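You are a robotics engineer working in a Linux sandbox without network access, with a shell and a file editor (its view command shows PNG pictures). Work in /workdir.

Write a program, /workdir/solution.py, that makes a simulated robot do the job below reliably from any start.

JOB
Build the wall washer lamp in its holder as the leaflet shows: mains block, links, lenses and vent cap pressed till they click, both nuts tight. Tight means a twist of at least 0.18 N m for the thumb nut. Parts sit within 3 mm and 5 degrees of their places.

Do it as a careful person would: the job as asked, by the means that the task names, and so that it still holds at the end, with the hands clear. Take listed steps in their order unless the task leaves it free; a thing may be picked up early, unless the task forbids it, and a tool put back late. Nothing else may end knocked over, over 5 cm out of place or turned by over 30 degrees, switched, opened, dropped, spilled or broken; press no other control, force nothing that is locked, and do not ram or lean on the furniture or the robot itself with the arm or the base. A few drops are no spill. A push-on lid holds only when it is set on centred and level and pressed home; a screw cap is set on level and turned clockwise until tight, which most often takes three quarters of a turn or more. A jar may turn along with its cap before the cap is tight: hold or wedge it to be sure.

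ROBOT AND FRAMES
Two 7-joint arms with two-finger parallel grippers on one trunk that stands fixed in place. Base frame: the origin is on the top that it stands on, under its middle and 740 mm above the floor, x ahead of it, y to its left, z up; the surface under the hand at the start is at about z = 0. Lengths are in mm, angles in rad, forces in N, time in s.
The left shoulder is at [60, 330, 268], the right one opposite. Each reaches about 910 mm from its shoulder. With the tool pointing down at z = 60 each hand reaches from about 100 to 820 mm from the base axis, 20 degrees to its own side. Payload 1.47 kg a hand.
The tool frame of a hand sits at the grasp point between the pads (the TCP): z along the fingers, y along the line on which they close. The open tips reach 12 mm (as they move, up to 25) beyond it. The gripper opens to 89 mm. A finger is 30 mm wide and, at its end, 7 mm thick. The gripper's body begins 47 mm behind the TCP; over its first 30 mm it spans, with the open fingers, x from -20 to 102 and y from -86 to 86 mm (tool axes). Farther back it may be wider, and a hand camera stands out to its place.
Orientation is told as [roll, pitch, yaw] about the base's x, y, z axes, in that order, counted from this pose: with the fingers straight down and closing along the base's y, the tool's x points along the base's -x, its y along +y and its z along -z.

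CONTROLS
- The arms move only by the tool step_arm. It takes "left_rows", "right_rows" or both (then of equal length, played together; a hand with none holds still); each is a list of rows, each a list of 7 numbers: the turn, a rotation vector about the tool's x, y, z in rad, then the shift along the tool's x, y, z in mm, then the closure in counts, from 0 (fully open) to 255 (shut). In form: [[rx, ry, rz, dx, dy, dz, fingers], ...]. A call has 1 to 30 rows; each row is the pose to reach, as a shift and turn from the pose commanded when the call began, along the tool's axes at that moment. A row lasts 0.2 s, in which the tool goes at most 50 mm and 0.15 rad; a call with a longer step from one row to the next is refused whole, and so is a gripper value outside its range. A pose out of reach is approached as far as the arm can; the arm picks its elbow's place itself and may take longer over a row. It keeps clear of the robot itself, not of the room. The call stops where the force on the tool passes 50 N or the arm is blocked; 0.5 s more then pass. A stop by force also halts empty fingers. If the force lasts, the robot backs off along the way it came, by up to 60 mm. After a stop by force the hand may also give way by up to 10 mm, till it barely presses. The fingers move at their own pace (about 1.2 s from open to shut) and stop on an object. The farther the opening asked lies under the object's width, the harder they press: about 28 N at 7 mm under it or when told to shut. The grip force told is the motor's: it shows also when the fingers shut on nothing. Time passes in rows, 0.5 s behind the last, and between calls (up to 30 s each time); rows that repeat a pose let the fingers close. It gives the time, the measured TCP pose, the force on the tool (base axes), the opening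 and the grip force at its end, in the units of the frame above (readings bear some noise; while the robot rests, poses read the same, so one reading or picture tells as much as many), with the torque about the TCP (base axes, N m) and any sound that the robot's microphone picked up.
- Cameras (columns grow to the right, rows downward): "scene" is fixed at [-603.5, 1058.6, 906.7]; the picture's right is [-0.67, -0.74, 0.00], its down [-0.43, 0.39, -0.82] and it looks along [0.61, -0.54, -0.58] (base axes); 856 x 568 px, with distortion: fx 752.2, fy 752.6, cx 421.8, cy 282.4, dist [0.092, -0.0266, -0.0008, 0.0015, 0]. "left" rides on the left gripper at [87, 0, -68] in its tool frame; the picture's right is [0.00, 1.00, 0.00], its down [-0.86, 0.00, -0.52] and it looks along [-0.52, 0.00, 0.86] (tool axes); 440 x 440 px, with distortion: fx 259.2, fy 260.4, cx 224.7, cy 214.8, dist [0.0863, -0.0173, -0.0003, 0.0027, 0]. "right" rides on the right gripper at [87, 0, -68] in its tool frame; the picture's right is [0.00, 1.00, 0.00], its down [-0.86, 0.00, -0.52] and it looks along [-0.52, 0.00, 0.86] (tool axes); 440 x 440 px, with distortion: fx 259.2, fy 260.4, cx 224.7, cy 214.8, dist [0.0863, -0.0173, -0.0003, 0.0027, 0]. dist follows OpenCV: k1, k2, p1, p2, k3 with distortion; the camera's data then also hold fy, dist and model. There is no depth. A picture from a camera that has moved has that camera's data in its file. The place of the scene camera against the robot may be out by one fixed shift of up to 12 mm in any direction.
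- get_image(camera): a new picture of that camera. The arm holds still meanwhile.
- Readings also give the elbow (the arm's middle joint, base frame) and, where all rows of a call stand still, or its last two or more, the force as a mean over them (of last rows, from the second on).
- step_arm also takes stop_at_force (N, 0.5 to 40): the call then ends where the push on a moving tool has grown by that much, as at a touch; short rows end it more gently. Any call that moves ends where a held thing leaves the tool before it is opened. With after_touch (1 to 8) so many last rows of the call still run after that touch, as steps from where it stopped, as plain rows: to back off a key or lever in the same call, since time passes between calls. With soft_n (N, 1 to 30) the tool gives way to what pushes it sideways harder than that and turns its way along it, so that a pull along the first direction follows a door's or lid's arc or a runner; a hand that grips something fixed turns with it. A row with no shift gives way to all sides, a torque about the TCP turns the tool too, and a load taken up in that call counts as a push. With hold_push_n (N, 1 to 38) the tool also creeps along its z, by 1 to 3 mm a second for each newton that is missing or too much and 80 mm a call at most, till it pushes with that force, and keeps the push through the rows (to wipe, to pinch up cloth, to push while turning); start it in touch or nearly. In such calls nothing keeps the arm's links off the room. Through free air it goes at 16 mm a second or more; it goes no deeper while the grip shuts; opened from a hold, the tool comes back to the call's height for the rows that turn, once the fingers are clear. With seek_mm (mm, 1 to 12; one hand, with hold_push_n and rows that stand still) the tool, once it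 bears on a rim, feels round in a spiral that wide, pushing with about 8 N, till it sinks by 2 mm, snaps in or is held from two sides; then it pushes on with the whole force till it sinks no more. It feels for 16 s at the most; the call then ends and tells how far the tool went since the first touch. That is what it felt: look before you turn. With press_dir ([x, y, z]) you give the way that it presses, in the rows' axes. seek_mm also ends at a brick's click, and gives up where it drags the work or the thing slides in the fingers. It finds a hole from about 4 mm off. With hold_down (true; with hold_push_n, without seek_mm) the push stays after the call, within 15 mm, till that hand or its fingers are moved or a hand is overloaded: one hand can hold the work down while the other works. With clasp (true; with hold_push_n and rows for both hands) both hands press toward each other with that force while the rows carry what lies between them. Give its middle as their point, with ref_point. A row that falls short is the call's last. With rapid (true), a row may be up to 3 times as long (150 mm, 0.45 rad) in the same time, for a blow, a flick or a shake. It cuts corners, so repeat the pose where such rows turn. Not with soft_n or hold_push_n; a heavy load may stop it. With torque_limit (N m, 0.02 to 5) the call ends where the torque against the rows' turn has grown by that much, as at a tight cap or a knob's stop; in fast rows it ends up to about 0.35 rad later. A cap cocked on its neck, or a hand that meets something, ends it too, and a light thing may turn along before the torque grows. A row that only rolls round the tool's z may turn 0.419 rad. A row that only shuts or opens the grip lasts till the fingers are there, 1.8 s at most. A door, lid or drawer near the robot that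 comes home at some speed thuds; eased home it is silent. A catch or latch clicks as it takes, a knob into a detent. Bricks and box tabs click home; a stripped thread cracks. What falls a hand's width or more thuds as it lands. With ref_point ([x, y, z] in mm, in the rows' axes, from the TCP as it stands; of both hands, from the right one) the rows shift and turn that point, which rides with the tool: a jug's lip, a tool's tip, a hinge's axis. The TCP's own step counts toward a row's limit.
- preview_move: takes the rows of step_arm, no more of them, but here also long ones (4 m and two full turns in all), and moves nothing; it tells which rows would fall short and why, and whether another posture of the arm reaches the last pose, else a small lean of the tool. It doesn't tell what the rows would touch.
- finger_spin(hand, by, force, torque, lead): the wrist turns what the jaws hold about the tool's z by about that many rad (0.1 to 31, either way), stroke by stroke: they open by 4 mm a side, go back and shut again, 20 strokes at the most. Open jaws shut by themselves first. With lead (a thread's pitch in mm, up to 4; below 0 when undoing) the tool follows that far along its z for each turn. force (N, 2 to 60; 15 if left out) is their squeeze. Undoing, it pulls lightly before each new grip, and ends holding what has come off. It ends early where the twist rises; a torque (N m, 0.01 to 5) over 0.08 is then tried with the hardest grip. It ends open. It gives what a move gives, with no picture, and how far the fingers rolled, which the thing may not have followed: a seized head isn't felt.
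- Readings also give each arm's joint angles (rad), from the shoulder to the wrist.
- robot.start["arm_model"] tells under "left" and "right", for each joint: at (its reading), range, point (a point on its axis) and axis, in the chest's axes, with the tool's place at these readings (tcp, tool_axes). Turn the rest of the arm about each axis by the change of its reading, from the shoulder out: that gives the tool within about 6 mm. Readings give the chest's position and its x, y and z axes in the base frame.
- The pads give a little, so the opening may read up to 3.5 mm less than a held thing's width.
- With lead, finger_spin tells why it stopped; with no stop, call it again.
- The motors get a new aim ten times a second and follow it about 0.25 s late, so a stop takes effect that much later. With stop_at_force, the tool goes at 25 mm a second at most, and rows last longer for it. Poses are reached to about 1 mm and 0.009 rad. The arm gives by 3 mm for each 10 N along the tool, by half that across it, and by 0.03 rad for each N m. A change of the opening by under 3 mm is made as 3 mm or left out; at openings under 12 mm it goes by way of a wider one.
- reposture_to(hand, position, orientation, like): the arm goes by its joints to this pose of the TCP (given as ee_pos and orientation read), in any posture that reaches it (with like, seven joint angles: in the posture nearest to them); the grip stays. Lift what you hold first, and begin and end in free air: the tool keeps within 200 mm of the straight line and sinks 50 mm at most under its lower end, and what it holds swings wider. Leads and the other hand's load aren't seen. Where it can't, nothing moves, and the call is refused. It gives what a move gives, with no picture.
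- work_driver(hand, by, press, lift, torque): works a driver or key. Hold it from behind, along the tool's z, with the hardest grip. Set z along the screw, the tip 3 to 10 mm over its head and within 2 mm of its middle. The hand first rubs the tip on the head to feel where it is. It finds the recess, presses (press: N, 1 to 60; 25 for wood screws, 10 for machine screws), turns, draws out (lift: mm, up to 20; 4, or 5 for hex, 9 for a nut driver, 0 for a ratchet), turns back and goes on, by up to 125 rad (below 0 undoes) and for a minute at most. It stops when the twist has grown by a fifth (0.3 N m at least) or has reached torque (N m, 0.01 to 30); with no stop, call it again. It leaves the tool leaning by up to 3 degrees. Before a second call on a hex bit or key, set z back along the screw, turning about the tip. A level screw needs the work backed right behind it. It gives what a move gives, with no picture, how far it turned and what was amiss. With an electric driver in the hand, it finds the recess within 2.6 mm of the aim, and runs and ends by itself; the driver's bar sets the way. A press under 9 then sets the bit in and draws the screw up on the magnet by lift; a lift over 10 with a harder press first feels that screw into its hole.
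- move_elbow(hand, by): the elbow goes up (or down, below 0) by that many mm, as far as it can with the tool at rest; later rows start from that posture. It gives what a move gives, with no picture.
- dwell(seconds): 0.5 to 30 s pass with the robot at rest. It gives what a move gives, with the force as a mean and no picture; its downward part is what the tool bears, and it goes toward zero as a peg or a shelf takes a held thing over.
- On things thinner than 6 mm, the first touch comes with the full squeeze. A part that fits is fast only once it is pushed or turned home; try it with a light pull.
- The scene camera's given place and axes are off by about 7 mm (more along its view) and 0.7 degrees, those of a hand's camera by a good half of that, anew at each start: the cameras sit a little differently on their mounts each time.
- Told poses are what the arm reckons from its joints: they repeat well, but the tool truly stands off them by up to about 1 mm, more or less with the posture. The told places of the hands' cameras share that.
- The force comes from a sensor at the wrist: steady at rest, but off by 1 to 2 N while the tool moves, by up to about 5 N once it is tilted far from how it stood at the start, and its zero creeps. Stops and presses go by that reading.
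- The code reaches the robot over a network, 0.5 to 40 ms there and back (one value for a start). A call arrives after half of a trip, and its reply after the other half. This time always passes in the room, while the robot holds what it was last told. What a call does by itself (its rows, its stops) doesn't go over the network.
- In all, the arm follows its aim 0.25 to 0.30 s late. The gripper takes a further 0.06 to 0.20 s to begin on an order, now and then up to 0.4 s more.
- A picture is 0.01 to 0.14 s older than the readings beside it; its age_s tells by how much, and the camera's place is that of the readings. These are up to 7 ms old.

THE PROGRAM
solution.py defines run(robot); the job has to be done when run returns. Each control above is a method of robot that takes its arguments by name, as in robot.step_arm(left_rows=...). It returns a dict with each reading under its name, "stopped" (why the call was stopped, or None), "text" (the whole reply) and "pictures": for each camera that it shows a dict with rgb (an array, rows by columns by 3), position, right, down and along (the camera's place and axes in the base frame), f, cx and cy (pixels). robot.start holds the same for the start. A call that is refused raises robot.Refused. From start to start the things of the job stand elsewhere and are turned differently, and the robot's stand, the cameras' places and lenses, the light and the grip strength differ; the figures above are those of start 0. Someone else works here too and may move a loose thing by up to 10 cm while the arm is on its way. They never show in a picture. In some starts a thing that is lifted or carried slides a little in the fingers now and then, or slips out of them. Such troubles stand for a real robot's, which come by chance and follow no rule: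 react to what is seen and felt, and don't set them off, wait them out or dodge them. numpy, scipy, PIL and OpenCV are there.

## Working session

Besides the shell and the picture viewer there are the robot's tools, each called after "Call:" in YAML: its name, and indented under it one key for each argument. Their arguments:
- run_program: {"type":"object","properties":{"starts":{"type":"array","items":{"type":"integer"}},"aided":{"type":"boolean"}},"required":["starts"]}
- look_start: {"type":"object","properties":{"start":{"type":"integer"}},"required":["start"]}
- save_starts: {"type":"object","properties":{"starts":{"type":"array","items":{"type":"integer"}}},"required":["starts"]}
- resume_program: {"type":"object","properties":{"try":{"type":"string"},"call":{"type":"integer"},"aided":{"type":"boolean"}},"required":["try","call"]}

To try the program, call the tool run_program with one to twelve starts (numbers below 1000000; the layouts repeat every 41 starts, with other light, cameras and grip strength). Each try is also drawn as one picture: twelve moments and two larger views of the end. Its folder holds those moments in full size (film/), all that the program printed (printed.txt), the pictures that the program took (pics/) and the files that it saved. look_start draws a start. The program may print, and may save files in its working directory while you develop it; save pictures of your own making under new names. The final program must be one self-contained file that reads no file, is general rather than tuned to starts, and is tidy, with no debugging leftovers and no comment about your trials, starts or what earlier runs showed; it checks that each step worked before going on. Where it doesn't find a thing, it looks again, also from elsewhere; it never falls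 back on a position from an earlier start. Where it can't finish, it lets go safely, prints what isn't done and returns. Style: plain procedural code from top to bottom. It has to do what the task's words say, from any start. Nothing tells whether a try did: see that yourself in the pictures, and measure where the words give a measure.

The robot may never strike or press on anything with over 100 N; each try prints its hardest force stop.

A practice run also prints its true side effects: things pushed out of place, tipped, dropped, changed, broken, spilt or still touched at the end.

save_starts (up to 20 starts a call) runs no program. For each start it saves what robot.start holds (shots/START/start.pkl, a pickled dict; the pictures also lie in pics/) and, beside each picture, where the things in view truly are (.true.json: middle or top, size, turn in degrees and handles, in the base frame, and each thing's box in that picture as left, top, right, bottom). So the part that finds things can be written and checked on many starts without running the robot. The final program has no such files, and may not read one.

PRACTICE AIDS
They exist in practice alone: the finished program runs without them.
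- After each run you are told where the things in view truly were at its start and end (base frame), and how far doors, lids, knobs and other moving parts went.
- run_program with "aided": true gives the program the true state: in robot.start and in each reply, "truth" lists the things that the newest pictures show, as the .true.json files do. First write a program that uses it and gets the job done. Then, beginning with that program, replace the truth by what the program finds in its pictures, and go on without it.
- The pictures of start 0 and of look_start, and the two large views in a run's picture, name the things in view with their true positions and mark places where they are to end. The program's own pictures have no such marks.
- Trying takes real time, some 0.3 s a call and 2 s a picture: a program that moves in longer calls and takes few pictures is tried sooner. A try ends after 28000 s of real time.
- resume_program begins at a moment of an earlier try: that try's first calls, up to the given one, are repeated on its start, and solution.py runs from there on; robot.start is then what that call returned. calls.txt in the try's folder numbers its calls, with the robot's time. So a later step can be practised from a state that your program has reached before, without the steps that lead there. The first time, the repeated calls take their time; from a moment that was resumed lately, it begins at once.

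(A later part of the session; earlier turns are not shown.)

```bash
cd /workdir && cat src/8_build.py dev.py; cat summ.py ed.py exp6.py
```

```text
# ---------------------------------------------------------------- building

def step(kind, x, z, gauge, gauge_x, gauge_z, fastening=None):
    """A part, its seat along the lamp, the feature by which the seat is measured, and how it is made fast."""
    return Record(kind=kind, seat=frame(x, 0, z), gauge=gauge, gauge_at=frame(gauge_x, 0, gauge_z), fastening=fastening)


TIGHTENING, PITCH = 0.27, 1.25
STEPS = [
    step("driver", -123, PLATE, "post", -93, PLATE),
    step("mains block", -167, PLATE, "pins", -167, PLATE, "press"),
    *(step(f"{colour} module", x, PLATE, "dot", x, PLATE) for colour, x in DOTS.items()),
    *(step("link", x - 31, 33, "post", x - 31, PLATE, "press") for x in DOTS.values()),
    *(step("reflector", x, 33, f"{colour} module", x, PLATE) for colour, x in DOTS.items()),
    *(step("lens", x, 49, "reflector", x, 33, "press") for x in DOTS.values()),
    step("cover", LAMP_MIDDLE, PLATE, "stud", STUDS[0], STUD_TOP),
    *(step("nut", x, 65.4, "stud", x, STUD_TOP, "screw") for x in STUDS),
    step("vent cap", -133, 65.4, "spigot", -133, 74.5, "press"),
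]


def gauge(arm, feature, at, heading):
    """Measures a feature of the lamp, given in the lamp's frame. Returns its pose."""
    form, guess = SHAPES[feature], arm.lamp @ at
    view = look_at(arm, place(guess, [0, 0, form.height]), heading)
    if view is None:
        return guess
    merit, pose = measure(view, form, guess)
    note("gauge", feature, merit, place(inverse(guess), pose[:3, 3]), truth_near(guess, "finned"))  #dev
    return pose if merit > 0.4 and distance(pose, guess) < 4 else guess


def find_seat(arm, step, heading):
    seat = gauge(arm, step.gauge, step.gauge_at, heading) @ inverse(step.gauge_at) @ step.seat
    if step.kind == "cover":
        first = place(seat, [STUDS[0] - LAMP_MIDDLE, 0, 0])
        second = gauge(arm, step.gauge, frame(STUDS[1], 0, STUD_TOP), heading)[:3, 3]
        seat = frame(*(first + second)[:2] / 2, PLATE, np.arctan2(*(second - first)[1::-1]))
    return seat


def clicked(bench):
    return bench.heard.rfind("snap") > bench.heard.rfind("pop")


def feel_into_seat(arm, goal):
    """Lowers the held part at places round the goal till it sinks into its seat."""
    kind = arm.held.kind
    how, jams = HANDLING[kind], 0
    if lower(arm, height_over(arm, goal) - how.rim - 2, 4, 2):
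        rise(arm, 2)
    height = height_over(arm, goal) - 2
    for attempt in range(24):
        spread, angle = 0.45 * np.sqrt(attempt), 2.4 * attempt
        settle(arm, shifted(goal, spread * np.cos(angle), spread * np.sin(angle), height + 1.5), 0.35, SHAPES[kind].radius)
        for force, deep in ((4, 2.6), (10, how.entered)):
            lower(arm, height_over(arm, goal) + 2 + force / 2, force)
            height = height_over(arm, goal)
            note("poke", attempt, force, place(inverse(goal), hand_pose(arm)[:3, 3]), np.degrees(wrap(heading_of(hand_pose(arm)) - heading_of(goal))), arm.bench.heard)  #dev
            if height < deep or clicked(arm.bench):
                return
            if height > how.rim - 0.8:
                break
        rise(arm, 2)
        jams += height < how.rim - 3
        if jams == 4:
            break
    rise(arm, how.rim + 10, 3)
    raise Failed(f"the {kind} does not go into its seat")


def press(arm, forces):
    """Presses down with each force in turn till there is a click."""
    for force in forces:
        if not clicked(arm.bench):
            lower(arm, 0.65 * force + 3, force, 1.0)
            note("press", force, hand_pose(arm)[:3, 3], arm.bench.heard)  #dev


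def feel_top(arm, part):
    """Rests the fingertips on a part that has just been let go. Returns how far it stands above its seat."""
    opening, depth = HANDLING[part.kind].probe
    top = place(part.pose, [0, 0, SHAPES[part.kind].height - depth + tip_length(opening)])
    goal = frame(*top, heading_of(hand_pose(arm)))
    set_opening(arm, opening)
    if not lower(arm, height_over(arm, goal) - 7, 4, 2.5):
        lower(arm, height_over(arm, goal) + 6, 4)
    note("top", part.kind, place(inverse(goal), hand_pose(arm)[:3, 3]))  #dev
    return height_over(arm, goal)


def screw_tight(arm, goal):
    """Spins the nut down its stud. Returns whether it then holds the tightening twist without turning."""
    bench, arm.held = arm.bench, None
    for _ in range(7):
        bench.reply = bench.robot.finger_spin(hand=arm.name, by=31, force=20, torque=TIGHTENING, lead=PITCH)
        note("spin", height_over(arm, goal), bench.reply["stopped"], bench.reply["text"].split("fingers rolled")[-1].split())  #dev
        stopped, arm.opening = bench.reply["stopped"], reading(arm, "grip_width")
        if height_over(arm, goal) < 1:
            rise(arm, 2 - height_over(arm, goal))
        if stopped:
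            set_opening(arm, 0)
            pose = hand_pose(arm)
            stopped = play(arm, [pose @ frame(heading=-0.008 * k) for k in range(1, 23)], torque_limit=TIGHTENING)
            note("twist", stopped, turn_between(pose, hand_pose(arm)), reading(arm, "grip_width"), reading(arm, "finger_force"))  #dev
            if stopped and "torque" in stopped:
                return True
    return False


def take_back(arm, held, grasp, fastening):
    """Grips a part that does not seem to sit right and lifts it off, unless it is a push fit
    that withstands a light pull. Returns whether the part came off."""
    bench = arm.bench
    set_opening(arm, held.width + 12)
    settle(arm, at_least(grasp, hand_pose(arm)[2, 3]), 0.6)
    lower(arm, height_over(arm, grasp), 5, 2.5)
    for _ in range(4 * (fastening == "screw")):
        bench.reply = bench.robot.finger_spin(hand=arm.name, by=-31, force=20, torque=3 * TIGHTENING, lead=-PITCH)
        note("undo", height_over(arm, grasp), bench.reply["stopped"], bench.reply["text"].split("fingers rolled")[-1].split(), reading(arm, "grip_width"))  #dev
        if bench.reply["stopped"]:
            break
    set_opening(arm, held.width - 9)
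    arm.held = held
    if lower(arm, -6, 4, 0.5) and fastening == "press":
        let_go(arm, held, 40)
        return False
    rise(arm, HANDLING[held.kind].rim + 10, 3)
    return True


def build_in(plan, step):
    """Picks the part, sets it in its seat, makes it fast and checks by click, twist and height that it is home."""
    arm, bench, form = plan.arm, plan.arm.bench, SHAPES[step.kind]
    if abs(reading(arm, "joint angles")[2]) > 0.9:
        straighten(arm, polar(arm, arm.lamp)[0])
    part = Record(kind=step.kind, pose=find_seat(arm, step, heading_of(arm.lamp @ plan.grip)))
    pick(plan)
    held, goal = arm.held, part.pose @ inverse(arm.held.in_hand)
    hover = shifted(goal, z=72 if step.kind == "cover" else max(32, HANDLING[step.kind].rim + 12))
    travel(arm, hover, goal)
    settle(arm, hover, 0.8, form.radius)
    if DEV.truth: take_view(arm)  #dev
    note("hover", 0, [0, 0, 0], 0, truth_off(hand_pose(arm) @ arm.held.in_hand, step.kind))  #dev
    bench.heard = ""
    feel_into_seat(arm, goal)
    if step.fastening == "press":
        press(arm, (12, 20))
    tight = step.fastening != "screw" or screw_tight(arm, goal)
    grasp = hand_pose(arm)
    let_go(arm, held, form.height + 12)
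    home = clicked(bench)
    if not home:
        high = feel_top(arm, part)
        if step.fastening == "press" and high < 3.5:
            press(arm, (24, 32, 40, 40))
        home = clicked(bench) if step.fastening == "press" else tight and abs(high) < 2.6
        rise(arm, 18)
    if not home and take_back(arm, held, grasp, step.fastening):
        bench.fallen.add(step.kind)
        raise Failed(f"the {step.kind} did not go home")
    bench.built.append(part)
    if DEV.truth: take_view(arm)  #dev
    note("check", step.kind, home, truth_off(part.pose, step.kind))  #dev


def clear_hands(bench):
    """Puts what is still held back where it lay."""
    for arm in bench.arms:
        if arm.held:
            put_down(arm, [])


def parts_for(bench, step):
    """The loose parts that can serve for a step, which are searched for where some are missing."""
    wanted = sum(later.kind == step.kind for later in STEPS[len(bench.built):])
    around = bench.lamp @ step.seat
    if bench.lost is not None and len(of_kind(bench, step.kind)) < wanted:
        if step.kind in bench.fallen:
            clear_lamp(bench, step.kind)
        around = bench.lost
        search(bench, step.kind, wanted, around, 4)
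    bench.lost = None
    for _ in range(2):
        if not of_kind(bench, step.kind):
            bench.fallen.add(step.kind)
            search(bench, step.kind, 1, around)
    return sorted(of_kind(bench, step.kind), key=lambda part: -part.merit)[:wanted]


def do_step(bench, step):
    """Builds in the step's part, after moving it or turning it over if need be, and starts anew after
    a mishap. Returns the arm that did it."""
    seat, trouble = bench.lamp @ step.seat, f"the {step.kind} does not come to lie within reach"
    for _ in range(16):
        try:
            clear_hands(bench)
            parts = parts_for(bench, step)
            if not parts:
                trouble = f"no {step.kind} is to be seen"
                break
            plan = next((plan for part in parts for plan in useful_plans(bench, part, seat)), None)
            if plan is None:
                move_to_better_place(bench, parts[0], seat)
            elif not is_upright(plan.part):
                turn_over(bench, plan)
            else:
                note("== plan", step.kind, plan.arm.name, plan.pose[:2, 3], round(plan.ease))  #dev
                build_in(plan, step)
                return plan.arm
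        except (Failed, bench.robot.Refused) as mishap:
            trouble = str(mishap)
            note("TROUBLE", trouble)  #dev
    raise Failed(trouble)


def withdraw(bench):
    """Puts down what is still held and takes the hands well clear of the bench."""
    for arm in sorted(bench.arms, key=lambda arm: arm.parked):
        try:
            if arm.held:
                put_down(arm, [])
            park(arm)
        except (Failed, bench.robot.Refused) as mishap:
            print(f"The {arm.name} hand could not withdraw: {mishap}.")


def run(robot):
    bench = Record(robot=robot, reply=robot.start, heard="", lamp=None, loose=[], built=[], lost=None, searches=0,
                   fallen=set(), overview=None)
    bench.arms = [make_arm(bench, "left", 1), make_arm(bench, "right", -1)]
    bench.tall = robot_blocks(bench.arms)
    try:
        if not dev_resume(bench):  #dev
            survey(bench)
        for step in STEPS[len(bench.built):]:
            dev_checkpoint(bench)  #dev
            remember_lamp(do_step(bench, step))
        print("The lamp is built.")
    except (Failed, robot.Refused) as trouble:
        print(f"Stopped: {trouble}. Not built in: {', '.join(step.kind for step in STEPS[len(bench.built):])}.")
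        note("TROUBLE FINAL", trouble)  #dev
    withdraw(bench)


# ---- dev hooks
import os, pickle, time, traceback, glob
np.set_printoptions(precision=2, suppress=True, linewidth=250)
DEV = Record(calls=0, truth=[], t=0.0, t0=time.time())
def fmt(a):
    if isinstance(a, (float, np.floating)): return "%.2f" % a
    if isinstance(a, (list, tuple)): return "(" + " ".join(fmt(x) for x in a) + ")"
    return str(a)
def note(*a):
    with open("log.txt", "a") as f: print("%d %.0f" % (DEV.calls, DEV.t), *map(fmt, a), file=f)
def truth_near(pose, name=""):
    key = name.split()[-1] if name else ""
    key = {"block": "mains"}.get(key, key)
    T = [t for t in DEV.truth if key in t["name"]]
    if not T: return ""
    t = min(T, key=lambda t: np.hypot(*(np.array(t["centre"][:2]) - pose[:2, 3])))
    return "| T %s %s yaw %s tilt %s z %s" % (t["name"], t["centre"][:2], t["yaw"], t["tilt"], t["foot_top_z"])
def truth_off(pose, kind):
    key = {"block": "mains"}.get(kind.split()[-1], kind.split()[-1])
    T = [t for t in DEV.truth if key in t["name"]]
    if not T: return ""
    c = place(pose, [-4.5 * (kind == "cover"), 0, SHAPES[kind].height / 2])
    t = min(T, key=lambda t: np.linalg.norm(np.array(t["centre"]) - c))
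    d = (np.array(t["centre"]) - c) @ pose[:3, :3]
    if np.linalg.norm(d) > 22: return "| no truth"
    turn = np.degrees(wrap(2 * (np.radians(t["yaw"]) - heading_of(pose))) / 2) if SHAPES[kind].turns else 0
    lean = np.degrees(lean_of(pose))
    return "| off %s turn %.0f tilt %s%s" % (d.round(1), turn if lean < 5 else 0, t["tilt"], " SLIP" if np.linalg.norm(d) > 3.2 or abs(t["tilt"] - lean) > 2.5 else "")
class Spy:
    def __init__(s, r): s.r = r; s.start = r.start; s.Refused = r.Refused
    def __getattr__(s, n):
        f = getattr(s.r, n)
        def g(**k):
            DEV.calls += 1
            r = f(**k)
            DEV.t = r.get("t", DEV.t)
            if n == "get_image":
                DEV.truth = r.get("truth", [])
                if DEV.truth:
                    with open("truth.txt", "a") as o: print(repr((DEV.calls, DEV.truth)), file=o)
            h = [l for l in r["text"].splitlines() if l.startswith("heard") and "snap" not in l]
            if h or (r.get("stopped") and "as much as was asked" not in r["stopped"]): note("!!", n, h, r.get("stopped"))
            return r
        return g
def dev_checkpoint(bench):
    keep = {k: v for k, v in vars(bench).items() if k not in ("robot", "reply", "arms", "overview")}
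    keep["arms_"] = [{k: v for k, v in vars(a).items() if k != "bench"} for a in bench.arms]
    pickle.dump((DEV.calls, keep), open("state_%02d.pkl" % len(bench.built), "wb"))
    note("checkpoint", len(bench.built), "real", round(time.time() - DEV.t0))
def dev_resume(bench):
    if not RESUME: return False
    DEV.calls, keep = pickle.load(open(RESUME, "rb"))
    note("resumed")
    for a, d in zip(bench.arms, keep.pop("arms_")): vars(a).update(d)
    vars(bench).update(keep)
    if len(bench.tall) < 9 or bench.tall[0].half[2] > 100: bench.tall = robot_blocks(bench.arms) + bench.tall[5:]
    remember_lamp(min(bench.arms, key=lambda arm: arm.parked))
    return True
_run = run
def run(robot):
    spy = Spy(robot)
    if "arm_model" not in spy.start: spy.start = dict(spy.start, arm_model={s: {"point": [[60, y, 0]]} for s, y in (("left", 330), ("right", -330))})
    try: _run(spy)
    except Exception:
        note(traceback.format_exc()); print(traceback.format_exc()[-600:])
    note("end real", round(time.time() - DEV.t0))
# short summary of runs: python3 summ.py 019
import sys,glob,re
for d in sorted(sum((glob.glob('runs/%s*'%a) for a in sys.argv[1:]),[])):
    try: L=open(d+'/log.txt').read().splitlines()
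    except OSError: print(d,'no log'); continue
    n=sum(' check ' in l for l in L); pokes=[]; 
    for l in L:
        w=l.split()
        if len(w)>3 and w[2]=='poke':
            if w[3]=='0' and w[4]=='4': pokes.append(0)
            if pokes: pokes[-1]=int(w[3])
    print('##',d[5:],'built',n,'relays',sum(' relay ' in l for l in L),'pokes',','.join(map(str,pokes)),L[-1])
    last=None;kind=''
    for l in L:
        if '== plan' in l or ' relay ' in l: kind=' '.join(l.split()[3:6])[:26]
        if re.search('TROUBLE|DROP|SLIP|!!|Error|Traceback',l) and 'torque' not in l:
            k=re.sub(r'^\d+ \d+ ','',l)[:60]
            if k!=last: print('  ',re.sub(r' +',' ',l)[:170],'<%s>'%kind)
            last=k
def sub(f,a,b,n=1):
    f='src/'+[x for x in __import__('os').listdir('src') if x.startswith(str(f))][0]
    s=open(f).read(); assert s.count(a)>=1,(f,a); open(f,'w').write(s.replace(a,b) if n==0 else s.replace(a,b,n))
def redef(f,name,new):
    import re
    f='src/'+[x for x in __import__('os').listdir('src') if x.startswith(str(f))][0]
    s=open(f).read(); a=s.index('\ndef %s('%name)+1
    m=re.search(r'\n\n\n',s[a:]); b=a+m.start()+1 if m else len(s)
    new=new.strip('\n')
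    open(f,'w').write(s[:a]+new+'\n'+s[b:] if new else s[:a]+s[b+2:] if m else s[:a-2])
def _run(robot):
    b = Record(robot=robot, reply=robot.start, heard="", lamp=None, loose=[], built=[], lost=None, searches=0)
    b.arms = [make_arm(b, "left", 1), make_arm(b, "right", -1)]
    dev_resume(b); L,R=b.arms
    park(R); park(L); out=[]
    for bearing,r,z,t in ((-1.0,300,260,-0.3),(-1.3,240,200,-0.3),(-1.0,420,200,-0.2)):
        p=from_polar(L,bearing,r,z,-0.6 if r>400 else 0,t); 
        if reaches(L,p): take_view(L)
    park(L); R.parked=False
    for bearing,r,z,t in ((1.0,300,260,-0.3),(1.3,240,200,-0.3)):
        if reaches(R,from_polar(R,bearing,r,z,0,t)): take_view(R)
    park(R)
    straighten(L,-0.8); here=hand_pose(L)
    def probe(tag,a,c):
        hi=shifted(a,z=130); pre=arc(L,here,hi); pre=[pre[len(pre)//3],pre[2*len(pre)//3],hi]
        poses=pre+[shifted(a,*((c-a[:3,3])*t)) for t in np.linspace(0,1,26)]
        try: text=robot.preview_move(**rows_to(L,poses))["text"]
        except robot.Refused as e: text='REFUSED '+str(e)
        out.append((tag,L.opening,poses,text))
    for op in (32,58):
        L.opening=op
        for tilt in (0,15,30,45,60):
            for turn in (0,0.5,1.0,1.57,2.2,-1.0):
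                r0=215-2*tilt*np.cos(turn)
                probe(('col',tilt,turn),from_polar(L,-0.8,r0,30,turn,np.radians(tilt)),from_polar(L,-0.8,r0-125,30)[:3,3])
    L.opening=54
    for az in (0,25,50,75,100):
        d=np.array([np.cos(np.radians(az)),np.sin(np.radians(az)),0])
        for tilt in (0,15,30,45):
            for dh in (-90,-60,-30,0,30,60):
                probe(('mast',az,tilt,dh),frame(*(185*d+[0,0,30]),np.radians(az+dh),np.radians(tilt)),60*d+[0,0,30])
    pickle.dump(out,open('probes.pkl','wb'))
```

Call:
run_program:
  starts: [1,4,6,10,13,15,27,23,32,35,37,34]
  aided: true

```text
start 1: the program ran to its end; ended at 1537 s after 930 calls; force stops 0; side effects: none; picture: runs/027_start1/film.png
truly, at the start (base frame, mm): led driver middle [193.0, 447.0, 11.0], turned -18.0 degrees; led module middle [208.0, 238.0, 7.0], turned 48.0 degrees; reflector middle [281.0, -231.0, 10.0], turned 153.0 degrees; led module middle [118.0, 121.0, 7.0], turned -35.0 degrees; reflector middle [505.0, -351.0, 10.0], turned 13.0 degrees; led module middle [385.0, 274.0, 7.0], turned -155.0 degrees; reflector middle [145.0, -41.0, 10.0], turned 7.0 degrees; lamp cover middle [434.0, 46.0, 26.0], turned 94.0 degrees; mains block middle [259.0, 537.0, 9.0], turned -65.0 degrees; bridge link middle [296.0, 259.0, 7.0], turned 73.0 degrees; collimator lens middle [435.0, -262.0, 8.0], turned -104.0 degrees; bridge link middle [350.0, 179.0, 7.0], turned -20.0 degrees; collimator lens middle [427.0, -330.0, 8.0], turned -74.0 degrees; bridge link middle [475.0, 398.0, 7.0], turned 158.0 degrees; collimator lens middle [217.0, -520.0, 8.0], turned -148.0 degrees; thumb nut middle [308.0, -374.0, 9.0], turned 68.0 degrees
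truly, at the end (base frame, mm): lamp cover middle [285.0, 2.0, 49.0], turned -90.0 degrees; collimator lens middle [285.0, -107.0, 57.0], turned -12.0 degrees; collimator lens middle [285.0, -43.0, 57.0], turned 14.0 degrees; collimator lens middle [285.0, 18.0, 57.0], turned -10.0 degrees; thumb nut middle [284.0, 147.0, 75.0], turned 138.0 degrees; thumb nut middle [284.0, -149.0, 75.0], turned -117.0 degrees; vent cap middle [285.0, 88.0, 74.0], turned 66.0 degrees
[ WARN:0@442.121] global loadsave.cpp:1063 imwrite_ Unsupported depth image for selected encoder is fallbacked to CV_8U.
The lamp is built.

start 4: the program ran to its end; ended at 662 s after 483 calls; force stops 0; side effects: none; picture: runs/027_start4/film.png
truly, at the start (base frame, mm): led driver middle [131.0, 147.0, 11.0], turned 19.0 degrees; led module middle [287.0, 527.0, 7.0], turned -106.0 degrees; reflector middle [77.0, -201.0, 10.0], turned 16.0 degrees; led module middle [357.0, 562.0, 7.0], turned 97.0 degrees; reflector middle [181.0, -66.0, 10.0], turned 26.0 degrees; led module middle [408.0, 362.0, 7.0], turned -170.0 degrees; reflector middle [293.0, -171.0, 10.0], turned 66.0 degrees; lamp cover middle [428.0, 133.0, 26.0], turned -77.0 degrees; mains block middle [549.0, 386.0, 9.0], turned 3.0 degrees; bridge link middle [192.0, 334.0, 7.0], turned -146.0 degrees; collimator lens middle [113.0, -29.0, 8.0], turned -104.0 degrees; bridge link middle [113.0, 264.0, 7.0], turned 128.0 degrees; collimator lens middle [617.0, -159.0, 8.0], turned -74.0 degrees; bridge link middle [375.0, 454.0, 7.0], turned 90.0 degrees; collimator lens middle [270.0, -257.0, 8.0], turned -83.0 degrees; thumb nut middle [119.0, 79.0, 9.0], turned 133.0 degrees
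truly, at the end (base frame, mm): led driver middle [286.0, 181.0, 35.0], turned -91.0 degrees; led module middle [286.0, 120.0, 31.0], turned 90.0 degrees; reflector middle [77.0, -201.0, 10.0], turned 16.0 degrees; led module middle [285.0, 58.0, 31.0], turned -90.0 degrees; reflector middle [181.0, -66.0, 10.0], turned 26.0 degrees; led module middle [285.0, -4.0, 31.0], turned 91.0 degrees; reflector middle [293.0, -171.0, 10.0], turned 66.0 degrees; lamp cover middle [428.0, 133.0, 26.0], turned -77.0 degrees; mains block middle [285.0, 225.0, 33.0], turned -90.0 degrees; bridge link middle [285.0, 89.0, 40.0], turned 91.0 degrees; collimator lens middle [113.0, -29.0, 8.0], turned -104.0 degrees; bridge link middle [113.0, 264.0, 7.0], turned 128.0 degrees; collimator lens middle [617.0, -159.0, 8.0], turned -74.0 degrees; bridge link middle [285.0, 151.0, 40.0], turned -89.0 degrees; collimator lens middle [270.0, -257.0, 8.0], turned -83.0 degrees; thumb nut middle [119.0, 79.0, 9.0], turned 133.0 degrees
Stopped: the link is out of reach. Not built in: link, reflector, reflector, reflector, lens, lens, lens, cover, nut, nut, vent cap.

start 6: the program ran to its end; ended at 1574 s after 893 calls; force stops 0; side effects: none; picture: runs/027_start6/film.png
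truly, at the start (base frame, mm): led driver middle [142.0, 233.0, 11.0], turned -69.0 degrees; reflector middle [135.0, -109.0, 10.0], turned 155.0 degrees; led module middle [350.0, 478.0, 7.0], turned -109.0 degrees; reflector middle [84.0, -188.0, 10.0], turned -36.0 degrees; led module middle [139.0, 94.0, 7.0], turned 113.0 degrees; reflector middle [548.0, -139.0, 10.0], turned -106.0 degrees; lamp cover middle [405.0, 92.0, 26.0], turned -83.0 degrees; mains block middle [553.0, 518.0, 9.0], turned -161.0 degrees; bridge link middle [394.0, 358.0, 7.0], turned -138.0 degrees; collimator lens middle [405.0, -252.0, 8.0], turned 102.0 degrees; bridge link middle [327.0, 365.0, 7.0], turned -95.0 degrees; collimator lens middle [207.0, -146.0, 8.0], turned 151.0 degrees; bridge link middle [338.0, 319.0, 7.0], turned 16.0 degrees; collimator lens middle [231.0, -325.0, 8.0], turned 26.0 degrees; thumb nut middle [351.0, -158.0, 9.0], turned -22.0 degrees; thumb nut middle [417.0, -168.0, 9.0], turned -111.0 degrees
truly, at the end (base frame, mm): lamp cover middle [284.0, 104.0, 49.0], turned -90.0 degrees; collimator lens middle [283.0, 58.0, 57.0], turned 169.0 degrees; collimator lens middle [284.0, 118.0, 57.0], turned 129.0 degrees; collimator lens middle [283.0, -5.0, 57.0], turned 26.0 degrees; thumb nut middle [284.0, 249.0, 75.0], turned -70.0 degrees; thumb nut middle [284.0, -47.0, 75.0], turned 178.0 degrees; vent cap middle [284.0, 190.0, 74.0], turned -144.0 degrees
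The lamp is built.

start 10: the program ran to its end; ended at 1096 s after 797 calls; force stops 0; side effects: none; picture: runs/027_start10/film.png
truly, at the start (base frame, mm): led driver middle [154.0, 731.0, 11.0], turned -31.0 degrees; led module middle [322.0, 696.0, 7.0], turned -52.0 degrees; reflector middle [467.0, -81.0, 10.0], turned -155.0 degrees; led module middle [201.0, 523.0, 7.0], turned -100.0 degrees; reflector middle [259.0, -31.0, 10.0], turned 68.0 degrees; led module middle [369.0, 574.0, 7.0], turned 136.0 degrees; reflector middle [118.0, 207.0, 10.0], turned 89.0 degrees; lamp cover middle [384.0, 232.0, 26.0], turned 85.0 degrees; mains block middle [445.0, 500.0, 9.0], turned -145.0 degrees; collimator lens middle [75.0, -223.0, 8.0], turned -135.0 degrees; bridge link middle [307.0, 357.0, 7.0], turned 2.0 degrees; collimator lens middle [71.0, -95.0, 8.0], turned 132.0 degrees; bridge link middle [322.0, 470.0, 7.0], turned 136.0 degrees; collimator lens middle [2.0, 101.0, 8.0], turned 48.0 degrees; thumb nut middle [340.0, -24.0, 9.0], turned 105.0 degrees; thumb nut middle [203.0, -121.0, 9.0], turned -39.0 degrees
truly, at the end (base frame, mm): led driver middle [235.0, 329.0, 35.0], turned -90.0 degrees; led module middle [235.0, 268.0, 31.0], turned -90.0 degrees; reflector middle [235.0, 205.0, 43.0], turned 161.0 degrees; led module middle [235.0, 206.0, 31.0], turned 90.0 degrees; reflector middle [236.0, 268.0, 43.0], turned 46.0 degrees; led module middle [235.0, 144.0, 31.0], turned 90.0 degrees; reflector middle [236.0, 143.0, 43.0], turned 135.0 degrees; lamp cover middle [384.0, 232.0, 26.0], turned 85.0 degrees; mains block middle [235.0, 373.0, 33.0], turned -90.0 degrees; bridge link middle [235.0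, 175.0, 40.0], turned -89.0 degrees; collimator lens middle [75.0, -223.0, 8.0], turned -135.0 degrees; bridge link middle [235.0, 237.0, 40.0], turned -90.0 degrees; collimator lens middle [71.0, -95.0, 8.0], turned 132.0 degrees; bridge link middle [235.0, 299.0, 40.0], turned 90.0 degrees; collimator lens middle [2.0, 101.0, 8.0], turned 48.0 degrees; thumb nut middle [340.0, -24.0, 9.0], turned 105.0 degrees
[ WARN:0@358.297] global loadsave.cpp:1063 imwrite_ Unsupported depth image for selected encoder is fallbacked to CV_8U.
Stopped: the right hand did not get through (stopped in row 6 (left hand): the arm was blocked (arm near the other arm); the commanded pose is now the measured one). Not built in: lens, lens, lens, cover, nut, nut, vent cap.

start 13: the program ran to its end; ended at 1853 s after 1167 calls; force stops 0; side effects: none; picture: runs/027_start13/film.png
truly, at the start (base frame, mm): led driver middle [297.0, 381.0, 11.0], turned 10.0 degrees; led module middle [224.0, 180.0, 7.0], turned 95.0 degrees; led module middle [203.0, 266.0, 7.0], turned -87.0 degrees; reflector middle [239.0, -330.0, 10.0], turned -44.0 degrees; led module middle [92.0, 182.0, 7.0], turned 76.0 degrees; reflector middle [93.0, -223.0, 10.0], turned -97.0 degrees; lamp cover middle [366.0, 19.0, 26.0], turned -83.0 degrees; mains block middle [280.0, 277.0, 9.0], turned 34.0 degrees; bridge link middle [156.0, -30.0, 7.0], turned -71.0 degrees; collimator lens middle [298.0, -401.0, 8.0], turned -91.0 degrees; bridge link middle [368.0, 292.0, 7.0], turned 157.0 degrees; collimator lens middle [116.0, -126.0, 8.0], turned -121.0 degrees; bridge link middle [206.0, 331.0, 7.0], turned -1.0 degrees; collimator lens middle [237.0, -541.0, 8.0], turned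 46.0 degrees; thumb nut middle [347.0, -545.0, 9.0], turned -174.0 degrees; thumb nut middle [391.0, -245.0, 9.0], turned -98.0 degrees
truly, at the end (base frame, mm): lamp cover middle [235.0, -45.0, 49.0], turned -90.0 degrees; collimator lens middle [236.0, -92.0, 57.0], turned 24.0 degrees; collimator lens middle [234.0, -154.0, 57.0], turned -122.0 degrees; collimator lens middle [236.0, -30.0, 57.0], turned -179.0 degrees; thumb nut middle [235.0, -197.0, 75.0], turned -61.0 degrees; thumb nut middle [236.0, 99.0, 75.0], turned -112.0 degrees; vent cap middle [235.0, 41.0, 74.0], turned 16.0 degrees
[ WARN:0@457.628] global loadsave.cpp:1063 imwrite_ Unsupported depth image for selected encoder is fallbacked to CV_8U.
The lamp is built.

start 15: the program ran to its end; ended at 1730 s after 1022 calls; force stops 0; side effects: none; picture: runs/027_start15/film.png
truly, at the start (base frame, mm): led driver middle [219.0, 258.0, 11.0], turned -100.0 degrees; led module middle [104.0, 43.0, 7.0], turned -154.0 degrees; reflector middle [301.0, -497.0, 10.0], turned 37.0 degrees; led module middle [385.0, 267.0, 7.0], turned -98.0 degrees; reflector middle [72.0, -194.0, 10.0], turned -64.0 degrees; led module middle [39.0, 235.0, 7.0], turned 85.0 degrees; reflector middle [196.0, -293.0, 10.0], turned -149.0 degrees; lamp cover middle [383.0, -85.0, 26.0], turned -95.0 degrees; mains block middle [387.0, 331.0, 9.0], turned -150.0 degrees; bridge link middle [307.0, 449.0, 7.0], turned -22.0 degrees; collimator lens middle [397.0, -487.0, 8.0], turned 1.0 degrees; bridge link middle [279.0, 195.0, 7.0], turned 63.0 degrees; bridge link middle [177.0, 329.0, 7.0], turned 69.0 degrees; collimator lens middle [375.0, -326.0, 8.0], turned -61.0 degrees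; thumb nut middle [9.0, -200.0, 9.0], turned -176.0 degrees; thumb nut middle [201.0, -387.0, 9.0], turned 30.0 degrees
truly, at the end (base frame, mm): lamp cover middle [236.0, -45.0, 49.0], turned -90.0 degrees; collimator lens middle [236.0, -30.0, 57.0], turned 113.0 degrees; collimator lens middle [236.0, -94.0, 57.0], turned 84.0 degrees; collimator lens middle [236.0, -155.0, 57.0], turned 29.0 degrees; thumb nut middle [234.0, -198.0, 75.0], turned 95.0 degrees; thumb nut middle [235.0, 98.0, 75.0], turned -15.0 degrees
The lamp is built.

start 27: the program ran to its end; ended at 1683 s after 979 calls; force stops 0; side effects: none; picture: runs/027_start27/film.png
truly, at the start (base frame, mm): led driver middle [221.0, 602.0, 11.0], turned 110.0 degrees; led module middle [447.0, 315.0, 7.0], turned -172.0 degrees; reflector middle [17.0, -231.0, 10.0], turned -2.0 degrees; led module middle [514.0, 487.0, 7.0], turned 176.0 degrees; reflector middle [401.0, -288.0, 10.0], turned 30.0 degrees; led module middle [146.0, 151.0, 7.0], turned -7.0 degrees; reflector middle [279.0, -143.0, 10.0], turned 5.0 degrees; lamp cover middle [352.0, 261.0, 26.0], turned -82.0 degrees; mains block middle [137.0, 248.0, 9.0], turned -86.0 degrees; bridge link middle [85.0, 200.0, 7.0], turned -174.0 degrees; collimator lens middle [99.0, 35.0, 8.0], turned -86.0 degrees; bridge link middle [449.0, 589.0, 7.0], turned -110.0 degrees; collimator lens middle [522.0, -274.0, 8.0], turned -10.0 degrees; bridge link middle [169.0, 465.0, 7.0], turned 77.0 degrees; collimator lens middle [150.0, -43.0, 8.0], turned 112.0 degrees; thumb nut middle [365.0, 28.0, 9.0], turned -33.0 degrees
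truly, at the end (base frame, mm): lamp cover middle [235.0, 155.0, 49.0], turned -89.0 degrees; collimator lens middle [235.0, 168.0, 57.0], turned 162.0 degrees; collimator lens middle [235.0, 46.0, 57.0], turned 12.0 degrees; collimator lens middle [236.0, 107.0, 57.0], turned 90.0 degrees; thumb nut middle [234.0, 298.0, 75.0], turned -99.0 degrees; thumb nut middle [236.0, 2.0, 75.0], turned -9.0 degrees; vent cap middle [234.0, 241.0, 74.0], turned -123.0 degrees
The lamp is built.

start 23: the program ran to its end; ended at 2042 s after 1312 calls; force stops 0; side effects: none; picture: runs/027_start23/film.png
truly, at the start (base frame, mm): led driver middle [352.0, 422.0, 11.0], turned -164.0 degrees; led module middle [331.0, 588.0, 7.0], turned 174.0 degrees; led module middle [252.0, 648.0, 7.0], turned -114.0 degrees; reflector middle [184.0, 68.0, 10.0], turned -99.0 degrees; led module middle [72.0, 512.0, 7.0], turned -97.0 degrees; reflector middle [211.0, -15.0, 10.0], turned 148.0 degrees; lamp cover middle [448.0, 268.0, 26.0], turned -93.0 degrees; mains block middle [314.0, 500.0, 9.0], turned -152.0 degrees; bridge link middle [202.0, 363.0, 7.0], turned -174.0 degrees; collimator lens middle [288.0, -246.0, 8.0], turned -88.0 degrees; bridge link middle [506.0, 572.0, 7.0], turned 155.0 degrees; collimator lens middle [561.0, -97.0, 8.0], turned -6.0 degrees; bridge link middle [206.0, 412.0, 7.0], turned 102.0 degrees; collimator lens middle [71.0, -67.0, 8.0], turned -111.0 degrees; thumb nut middle [345.0, -235.0, 9.0], turned -177.0 degrees; thumb nut middle [330.0, -100.0, 9.0], turned -55.0 degrees
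truly, at the end (base frame, mm): lamp cover middle [285.0, 204.0, 49.0], turned -90.0 degrees; collimator lens middle [285.0, 157.0, 57.0], turned -113.0 degrees; collimator lens middle [285.0, 220.0, 57.0], turned -5.0 degrees; collimator lens middle [285.0, 95.0, 57.0], turned -154.0 degrees; thumb nut middle [284.0, 52.0, 75.0], turned 139.0 degrees; thumb nut middle [284.0, 348.0, 75.0], turned 83.0 degrees; vent cap middle [284.0, 290.0, 74.0], turned -94.0 degrees
The lamp is built.

start 32: the program ran to its end; ended at 425 s after 287 calls; force stops 0; side effects: none; picture: runs/027_start32/film.png
truly, at the start (base frame, mm): led driver middle [121.0, 113.0, 11.0], turned 131.0 degrees; led module middle [218.0, 560.0, 7.0], turned 74.0 degrees; reflector middle [226.0, -208.0, 10.0], turned -2.0 degrees; led module middle [155.0, 262.0, 7.0], turned -32.0 degrees; reflector middle [378.0, -405.0, 10.0], turned -151.0 degrees; led module middle [333.0, 459.0, 7.0], turned 138.0 degrees; reflector middle [245.0, -131.0, 10.0], turned -17.0 degrees; lamp cover middle [423.0, 87.0, 26.0], turned -91.0 degrees; bridge link middle [270.0, 576.0, 7.0], turned 90.0 degrees; collimator lens middle [281.0, -342.0, 8.0], turned 46.0 degrees; bridge link middle [456.0, 467.0, 7.0], turned 53.0 degrees; collimator lens middle [93.0, 21.0, 8.0], turned 73.0 degrees; bridge link middle [489.0, 530.0, 7.0], turned -176.0 degrees; collimator lens middle [136.0, -251.0, 8.0], turned 149.0 degrees; thumb nut middle [341.0, -220.0, 9.0], turned 32.0 degrees; thumb nut middle [455.0, -224.0, 9.0], turned 49.0 degrees
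truly, at the end (base frame, mm): led driver middle [285.0, 181.0, 35.0], turned -90.0 degrees; led module middle [286.0, 119.0, 31.0], turned -90.0 degrees; reflector middle [226.0, -208.0, 10.0], turned -2.0 degrees; led module middle [155.0, 262.0, 7.0], turned -32.0 degrees; reflector middle [378.0, -405.0, 10.0], turned -151.0 degrees; led module middle [333.0, 459.0, 7.0], turned 138.0 degrees; reflector middle [245.0, -131.0, 10.0], turned -17.0 degrees; lamp cover middle [423.0, 87.0, 26.0], turned -91.0 degrees; mains block middle [285.0, 224.0, 33.0], turned -90.0 degrees; bridge link middle [270.0, 576.0, 7.0], turned 90.0 degrees; collimator lens middle [281.0, -342.0, 8.0], turned 46.0 degrees; bridge link middle [456.0, 467.0, 7.0], turned 53.0 degrees; collimator lens middle [93.0, 21.0, 8.0], turned 73.0 degrees; bridge link middle [489.0, 530.0, 7.0], turned -176.0 degrees; collimator lens middle [136.0, -251.0, 8.0], turned 149.0 degrees; thumb nut middle [341.0, -220.0, 9.0], turned 32.0 degrees
Stopped: the green module is out of reach. Not built in: green module, blue module, link, link, link, reflector, reflector, reflector, lens, lens, lens, cover, nut, nut, vent cap.

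start 35: the program ran to its end; ended at 996 s after 626 calls; force stops 0; side effects: none; picture: runs/027_start35/film.png
truly, at the start (base frame, mm): led driver middle [402.0, 430.0, 11.0], turned 127.0 degrees; led module middle [262.0, 308.0, 7.0], turned -146.0 degrees; reflector middle [420.0, -227.0, 10.0], turned 19.0 degrees; led module middle [424.0, 542.0, 7.0], turned 3.0 degrees; reflector middle [113.0, 56.0, 10.0], turned -92.0 degrees; led module middle [180.0, 368.0, 7.0], turned 28.0 degrees; reflector middle [375.0, -127.0, 10.0], turned -1.0 degrees; lamp cover middle [385.0, 76.0, 26.0], turned 85.0 degrees; mains block middle [420.0, 347.0, 9.0], turned -125.0 degrees; bridge link middle [107.0, 226.0, 7.0], turned -111.0 degrees; collimator lens middle [119.0, -133.0, 8.0], turned 160.0 degrees; bridge link middle [272.0, 482.0, 7.0], turned 99.0 degrees; collimator lens middle [14.0, -157.0, 8.0], turned 126.0 degrees; collimator lens middle [382.0, -351.0, 8.0], turned -14.0 degrees; thumb nut middle [193.0, -364.0, 9.0], turned -172.0 degrees; thumb nut middle [95.0, 4.0, 9.0], turned 72.0 degrees
truly, at the end (base frame, mm): led driver middle [234.0, 132.0, 35.0], turned -90.0 degrees; led module middle [234.0, 70.0, 31.0], turned -90.0 degrees; reflector middle [420.0, -227.0, 10.0], turned 19.0 degrees; led module middle [234.0, 8.0, 31.0], turned -91.0 degrees; reflector middle [113.0, 56.0, 10.0], turned -92.0 degrees; led module middle [234.0, -54.0, 31.0], turned -91.0 degrees; reflector middle [375.0, -127.0, 10.0], turned -1.0 degrees; lamp cover middle [385.0, 76.0, 26.0], turned 85.0 degrees; mains block middle [235.0, 175.0, 33.0], turned 90.0 degrees; bridge link middle [107.0, 226.0, 7.0], turned -111.0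 degrees; collimator lens middle [119.0, -133.0, 8.0], turned 160.0 degrees; bridge link middle [235.0, 101.0, 40.0], turned -91.0 degrees; collimator lens middle [14.0, -157.0, 8.0], turned 126.0 degrees; collimator lens middle [382.0, -351.0, 8.0], turned -14.0 degrees; thumb nut middle [193.0, -364.0, 9.0], turned -172.0 degrees; thumb nut middle [95.0, 4.0, 9.0], turned 72.0 degrees
Stopped: the link is out of reach. Not built in: link, link, reflector, reflector, reflector, lens, lens, lens, cover, nut, nut, vent cap.

start 37: the program ran to its end; ended at 1752 s after 1062 calls; force stops 0; side effects: none; picture: runs/027_start37/film.png
truly, at the start (base frame, mm): led driver middle [486.0, 494.0, 11.0], turned -95.0 degrees; led module middle [95.0, 416.0, 7.0], turned -175.0 degrees; reflector middle [223.0, -27.0, 10.0], turned -53.0 degrees; led module middle [181.0, 454.0, 7.0], turned 118.0 degrees; reflector middle [273.0, -224.0, 10.0], turned 109.0 degrees; led module middle [160.0, 229.0, 7.0], turned -173.0 degrees; reflector middle [125.0, -127.0, 10.0], turned -37.0 degrees; lamp cover middle [405.0, 230.0, 26.0], turned -82.0 degrees; mains block middle [424.0, 446.0, 9.0], turned -99.0 degrees; bridge link middle [276.0, 530.0, 7.0], turned 86.0 degrees; collimator lens middle [357.0, -155.0, 8.0], turned -113.0 degrees; bridge link middle [240.0, 707.0, 7.0], turned -80.0 degrees; collimator lens middle [426.0, -236.0, 8.0], turned -3.0 degrees; bridge link middle [330.0, 439.0, 7.0], turned -126.0 degrees; collimator lens middle [379.0, -30.0, 8.0], turned -114.0 degrees; thumb nut middle [242.0, -105.0, 9.0], turned 150.0 degrees
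truly, at the end (base frame, mm): lamp cover middle [286.0, 204.0, 49.0], turned -90.0 degrees; collimator lens middle [286.0, 96.0, 57.0], turned -45.0 degrees; collimator lens middle [286.0, 156.0, 57.0], turned 65.0 degrees; collimator lens middle [286.0, 220.0, 57.0], turned -159.0 degrees; thumb nut middle [285.0, 52.0, 75.0], turned 108.0 degrees; thumb nut middle [284.0, 348.0, 75.0], turned -34.0 degrees; vent cap middle [285.0, 290.0, 74.0], turned 112.0 degrees
The lamp is built.

start 34: the program ran to its end; ended at 378 s after 274 calls; force stops 0; side effects: none; picture: runs/027_start34/film.png
truly, at the start (base frame, mm): led driver middle [204.0, 451.0, 11.0], turned -16.0 degrees; led module middle [368.0, 323.0, 7.0], turned -31.0 degrees; reflector middle [108.0, -206.0, 10.0], turned 22.0 degrees; reflector middle [184.0, -200.0, 10.0], turned 56.0 degrees; led module middle [103.0, 41.0, 7.0], turned -172.0 degrees; reflector middle [268.0, -263.0, 10.0], turned -73.0 degrees; lamp cover middle [376.0, 63.0, 26.0], turned 78.0 degrees; mains block middle [507.0, 388.0, 9.0], turned -78.0 degrees; bridge link middle [295.0, 571.0, 7.0], turned 30.0 degrees; collimator lens middle [148.0, -284.0, 8.0], turned 178.0 degrees; bridge link middle [183.0, 369.0, 7.0], turned 156.0 degrees; collimator lens middle [123.0, -36.0, 8.0], turned -63.0 degrees; bridge link middle [472.0, 280.0, 7.0], turned -152.0 degrees; collimator lens middle [457.0, -376.0, 8.0], turned 100.0 degrees; thumb nut middle [307.0, -186.0, 9.0], turned -166.0 degrees; thumb nut middle [388.0, -454.0, 9.0], turned 179.0 degrees
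truly, at the end (base frame, mm): led driver middle [235.0, 130.0, 35.0], turned -90.0 degrees; led module middle [235.0, 68.0, 31.0], turned -90.0 degrees; reflector middle [108.0, -206.0, 10.0], turned 22.0 degrees; led module middle [166.0, 277.0, 7.0], turned -139.0 degrees; reflector middle [184.0, -200.0, 10.0], turned 56.0 degrees; led module middle [103.0, 41.0, 7.0], turned -172.0 degrees; reflector middle [268.0, -263.0, 10.0], turned -73.0 degrees; lamp cover middle [376.0, 63.0, 26.0], turned 78.0 degrees; mains block middle [235.0, 174.0, 33.0], turned -90.0 degrees; bridge link middle [295.0, 571.0, 7.0], turned 30.0 degrees; collimator lens middle [148.0, -284.0, 8.0], turned 178.0 degrees; bridge link middle [183.0, 369.0, 7.0], turned 156.0 degrees; collimator lens middle [123.0, -36.0, 8.0], turned -63.0 degrees; bridge link middle [472.0, 280.0, 7.0], turned -152.0 degrees; collimator lens middle [457.0, -376.0, 8.0], turned 100.0 degrees; thumb nut middle [388.0, -454.0, 9.0], turned 179.0 degrees
Stopped: the green module is out of reach. Not built in: green module, blue module, link, link, link, reflector, reflector, reflector, lens, lens, lens, cover, nut, nut, vent cap.
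```

```bash
cd /workdir && python3 summ.py 027 | cut -c1-200
```

```text
## 027_start1 built 18 relays 4 pokes 0,0,0,0,0,0,0,0,0,0,0,0,0,0,0,0,0,0 930 1538 end real 1324
   160 237 hover 0 (0 0 0) 0 | off [-0.1 -0.3 -3.6] turn -0 tilt 0 SLIP <plan mains block>
   279 392 !! step_arm () stopped in row 4 (right hand): the held thing left the tool; the commanded pose is now the measured one <plan green module>
   279 392 DROP green module [119.9 119.8 84. ] 32.70 stopped in row 4 (right hand): the held thing left the tool; the commanded pose is now the measured one <plan green module>
   279 392 TROUBLE the green module left the fingers <plan green module>
   420 587 TROUBLE no room for the fingers at the link <plan link left>
## 027_start10 built 11 relays 4 pokes 0,0,0,0,0,0,0,0,0,0,0 797 1096 end real 892
   211 304 !! step_arm () stopped in row 7 (left hand): the held thing left the tool; the commanded pose is now the measured one <plan red module>
   211 304 DROP red module [359.7 607.8 82.9] 34.40 stopped in row 7 (left hand): the held thing left the tool; the commanded pose is now the measured one <plan red module>
   211 304 TROUBLE the red module left the fingers <plan red module>
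   227 328 TROUBLE the red module is not where it was <plan red module>
   293 444 looked red module [349.38 622.32] (([351.43 622.46] 0.00 0.41 | off [2. 0.5 5. ] turn -3 tilt 11 SLIP)) (0.41) <plan red module>
   302 455 gripped 42.00 27.70 [-0.19 0.04 -0.74] | off [ 1.6 -0.3 5. ] turn 0 tilt 11 SLIP <plan red module>
   306 460 !! step_arm () stopped in row 10 (left hand): the held thing left the tool; the commanded pose is now the measured one <plan red module>
   306 460 DROP red module [371.5 505.4 83.1] 33.20 stopped in row 10 (left hand): the held thing left the tool; the commanded pose is now the measured one <plan red module>
   306 460 TROUBLE the red module left the fingers <plan red module>
   322 483 looked red module [373.93 517.73] (([374.92 515.11] 0.00 0.45 | off [0.5 1.2 5. ] turn 2 tilt 11 SLIP)) (0.45) <plan red module>
   331 494 gripped 42.00 23.20 [-0.44 0.11 -0.74] | off [-0.1 -0. 5. ] turn 0 tilt 11 SLIP <plan red module>
   335 498 !! step_arm () stopped in row 12 (left hand): the held thing left the tool; the commanded pose is now the measured one <plan red module>
   335 498 DROP red module [352.4 394.4 82.5] 32.80 stopped in row 12 (left hand): the held thing left the tool; the commanded pose is now the measured one <plan red module>
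   335 498 TROUBLE the red module left the fingers <plan red module>
   596 834 TROUBLE the link has been moved <plan link left>
   605 847 TROUBLE the link is not where it was <plan link left>
   794 1088 !! step_arm () stopped in row 6 (left hand): the arm was blocked (arm near the other arm); the commanded pose is now the measured one <plan reflector right>
   794 1088 TROUBLE FINAL the right hand did not get through (stopped in row 6 (left hand): the arm was blocked (arm near the other arm); the commanded pose is now the measu <plan reflector right>
## 027_start13 built 18 relays 8 pokes 3,0,0,0,0,0,0,0,0,0,0,0,0,0,0,16,1,0,0 1167 1853 end real 1544
   306 418 !! step_arm () stopped in row 4 (left hand): the held thing left the tool; the commanded pose is now the measured one <blue module left>
   306 418 DROP blue module [ 86.6 162.9 92.4] 32.80 stopped in row 4 (left hand): the held thing left the tool; the commanded pose is now the measured one <blue module left>
   306 418 TROUBLE the blue module left the fingers <blue module left>
   330 455 TROUBLE no room for the fingers at the blue module <blue module left>
   381 518 hover 0 (0 0 0) 0 | off [ 1.1 -0.3 -3.2] turn -0 tilt 0 SLIP <plan blue module>
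   583 787 hover 0 (0 0 0) 0 | off [ 0.1 -0.3 6.5] turn 0 tilt 0 SLIP <plan reflector right>
   908 1227 hover 0 (0 0 0) 0 | off [ 0.4 -0.6 -6.6] turn 0 tilt 0 SLIP <plan nut right>
   1022 1355 TROUBLE the nut does not go into its seat <plan nut right>
   1024 1358 !! step_arm (heard: thud) stopped in row 14 (right hand): the held thing left the tool; the commanded pose is now the measured one <plan nut right>
   1024 1358 DROP nut [ 380. -108.3 115.8] 16.80 stopped in row 14 (right hand): the held thing left the tool; the commanded pose is now the measured one <plan nut right>
   1024 1358 TROUBLE the nut left the fingers <plan nut right>
## 027_start15 built 18 relays 8 pokes 0,0,0,0,0,0,0,1,0,0,0,0,0,0,0,0,0,0 1022 1730 end real 1393
   283 406 looked blue module [ 37.23 236. ] (([ 39.36 239.38] 0.00 0.60 | off [-4.4 0. 0. ] turn -1 tilt 0 SLIP)) (0.60) <blue module left>
   291 419 TROUBLE the blue module has been moved <blue module left>
## 027_start23 built 18 relays 4 pokes 23,23,0,1,0,0,1,0,0,0,0,0,0,0,0,0,0,1,1,0 1312 2042 end real 1618
   254 322 TROUBLE the driver does not go into its seat <plan driver left>
   283 361 hover 0 (0 0 0) 0 | off [-0.3 1. -9.7] turn -0 tilt 2 SLIP <plan driver left>
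   424 508 TROUBLE the driver does not go into its seat <plan driver left>
   643 816 TROUBLE the blue module has been moved <plan blue module>
   655 832 TROUBLE the blue module is not where it was <plan blue module>
## 027_start27 built 18 relays 6 pokes 0,0,0,0,0,0,0,0,0,0,0,0,0,0,0,4,0,0 979 1683 end real 1374
## 027_start32 built 3 relays 1 pokes 0,0,0 287 425 end real 474
   236 350 TROUBLE the green module is out of reach <plan red module>
   284 416 TROUBLE FINAL the green module is out of reach <plan red module>
## 027_start34 built 3 relays 1 pokes 1,0,0 274 378 end real 461
   220 306 TROUBLE the green module is out of reach <plan red module>
   271 369 TROUBLE FINAL the green module is out of reach <plan red module>
## 027_start35 built 6 relays 1 pokes 0,0,0,0,0,2 626 996 end real 854
   349 491 TROUBLE the link is out of reach <plan link left>
   355 497 TROUBLE the link is not where it was <plan link left>
   382 553 TROUBLE the link is out of reach <plan link left>
   624 992 TROUBLE FINAL the link is out of reach <plan link left>
## 027_start37 built 18 relays 3 pokes 1,4,0,0,0,0,0,0,0,0,0,0,0,0,0,1,0,23,0 1062 1752 end real 1499
   187 277 TROUBLE the red module is out of reach <plan mains block>
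   297 430 hover 0 (0 0 0) 0 | off [ 0.3 0.3 -4. ] turn 0 tilt 0 SLIP <plan green module>
   1021 1690 TROUBLE the vent cap does not go into its seat <plan vent cap>
## 027_start4 built 7 relays 3 pokes 0,0,0,0,0,0,0 483 662 end real 643
   432 588 TROUBLE the left hand has no free way <link left [112.2>
   432 588 TROUBLE the link is out of reach <link left [112.2>
   480 652 TROUBLE FINAL the link is out of reach <link left [112.2>
## 027_start6 built 18 relays 4 pokes 0,0,0,0,0,0,0,0,0,0,0,0,0,0,0,0,0,0 893 1574 end real 1300
   715 993 TROUBLE the cover is not where it was <plan cover left>
```

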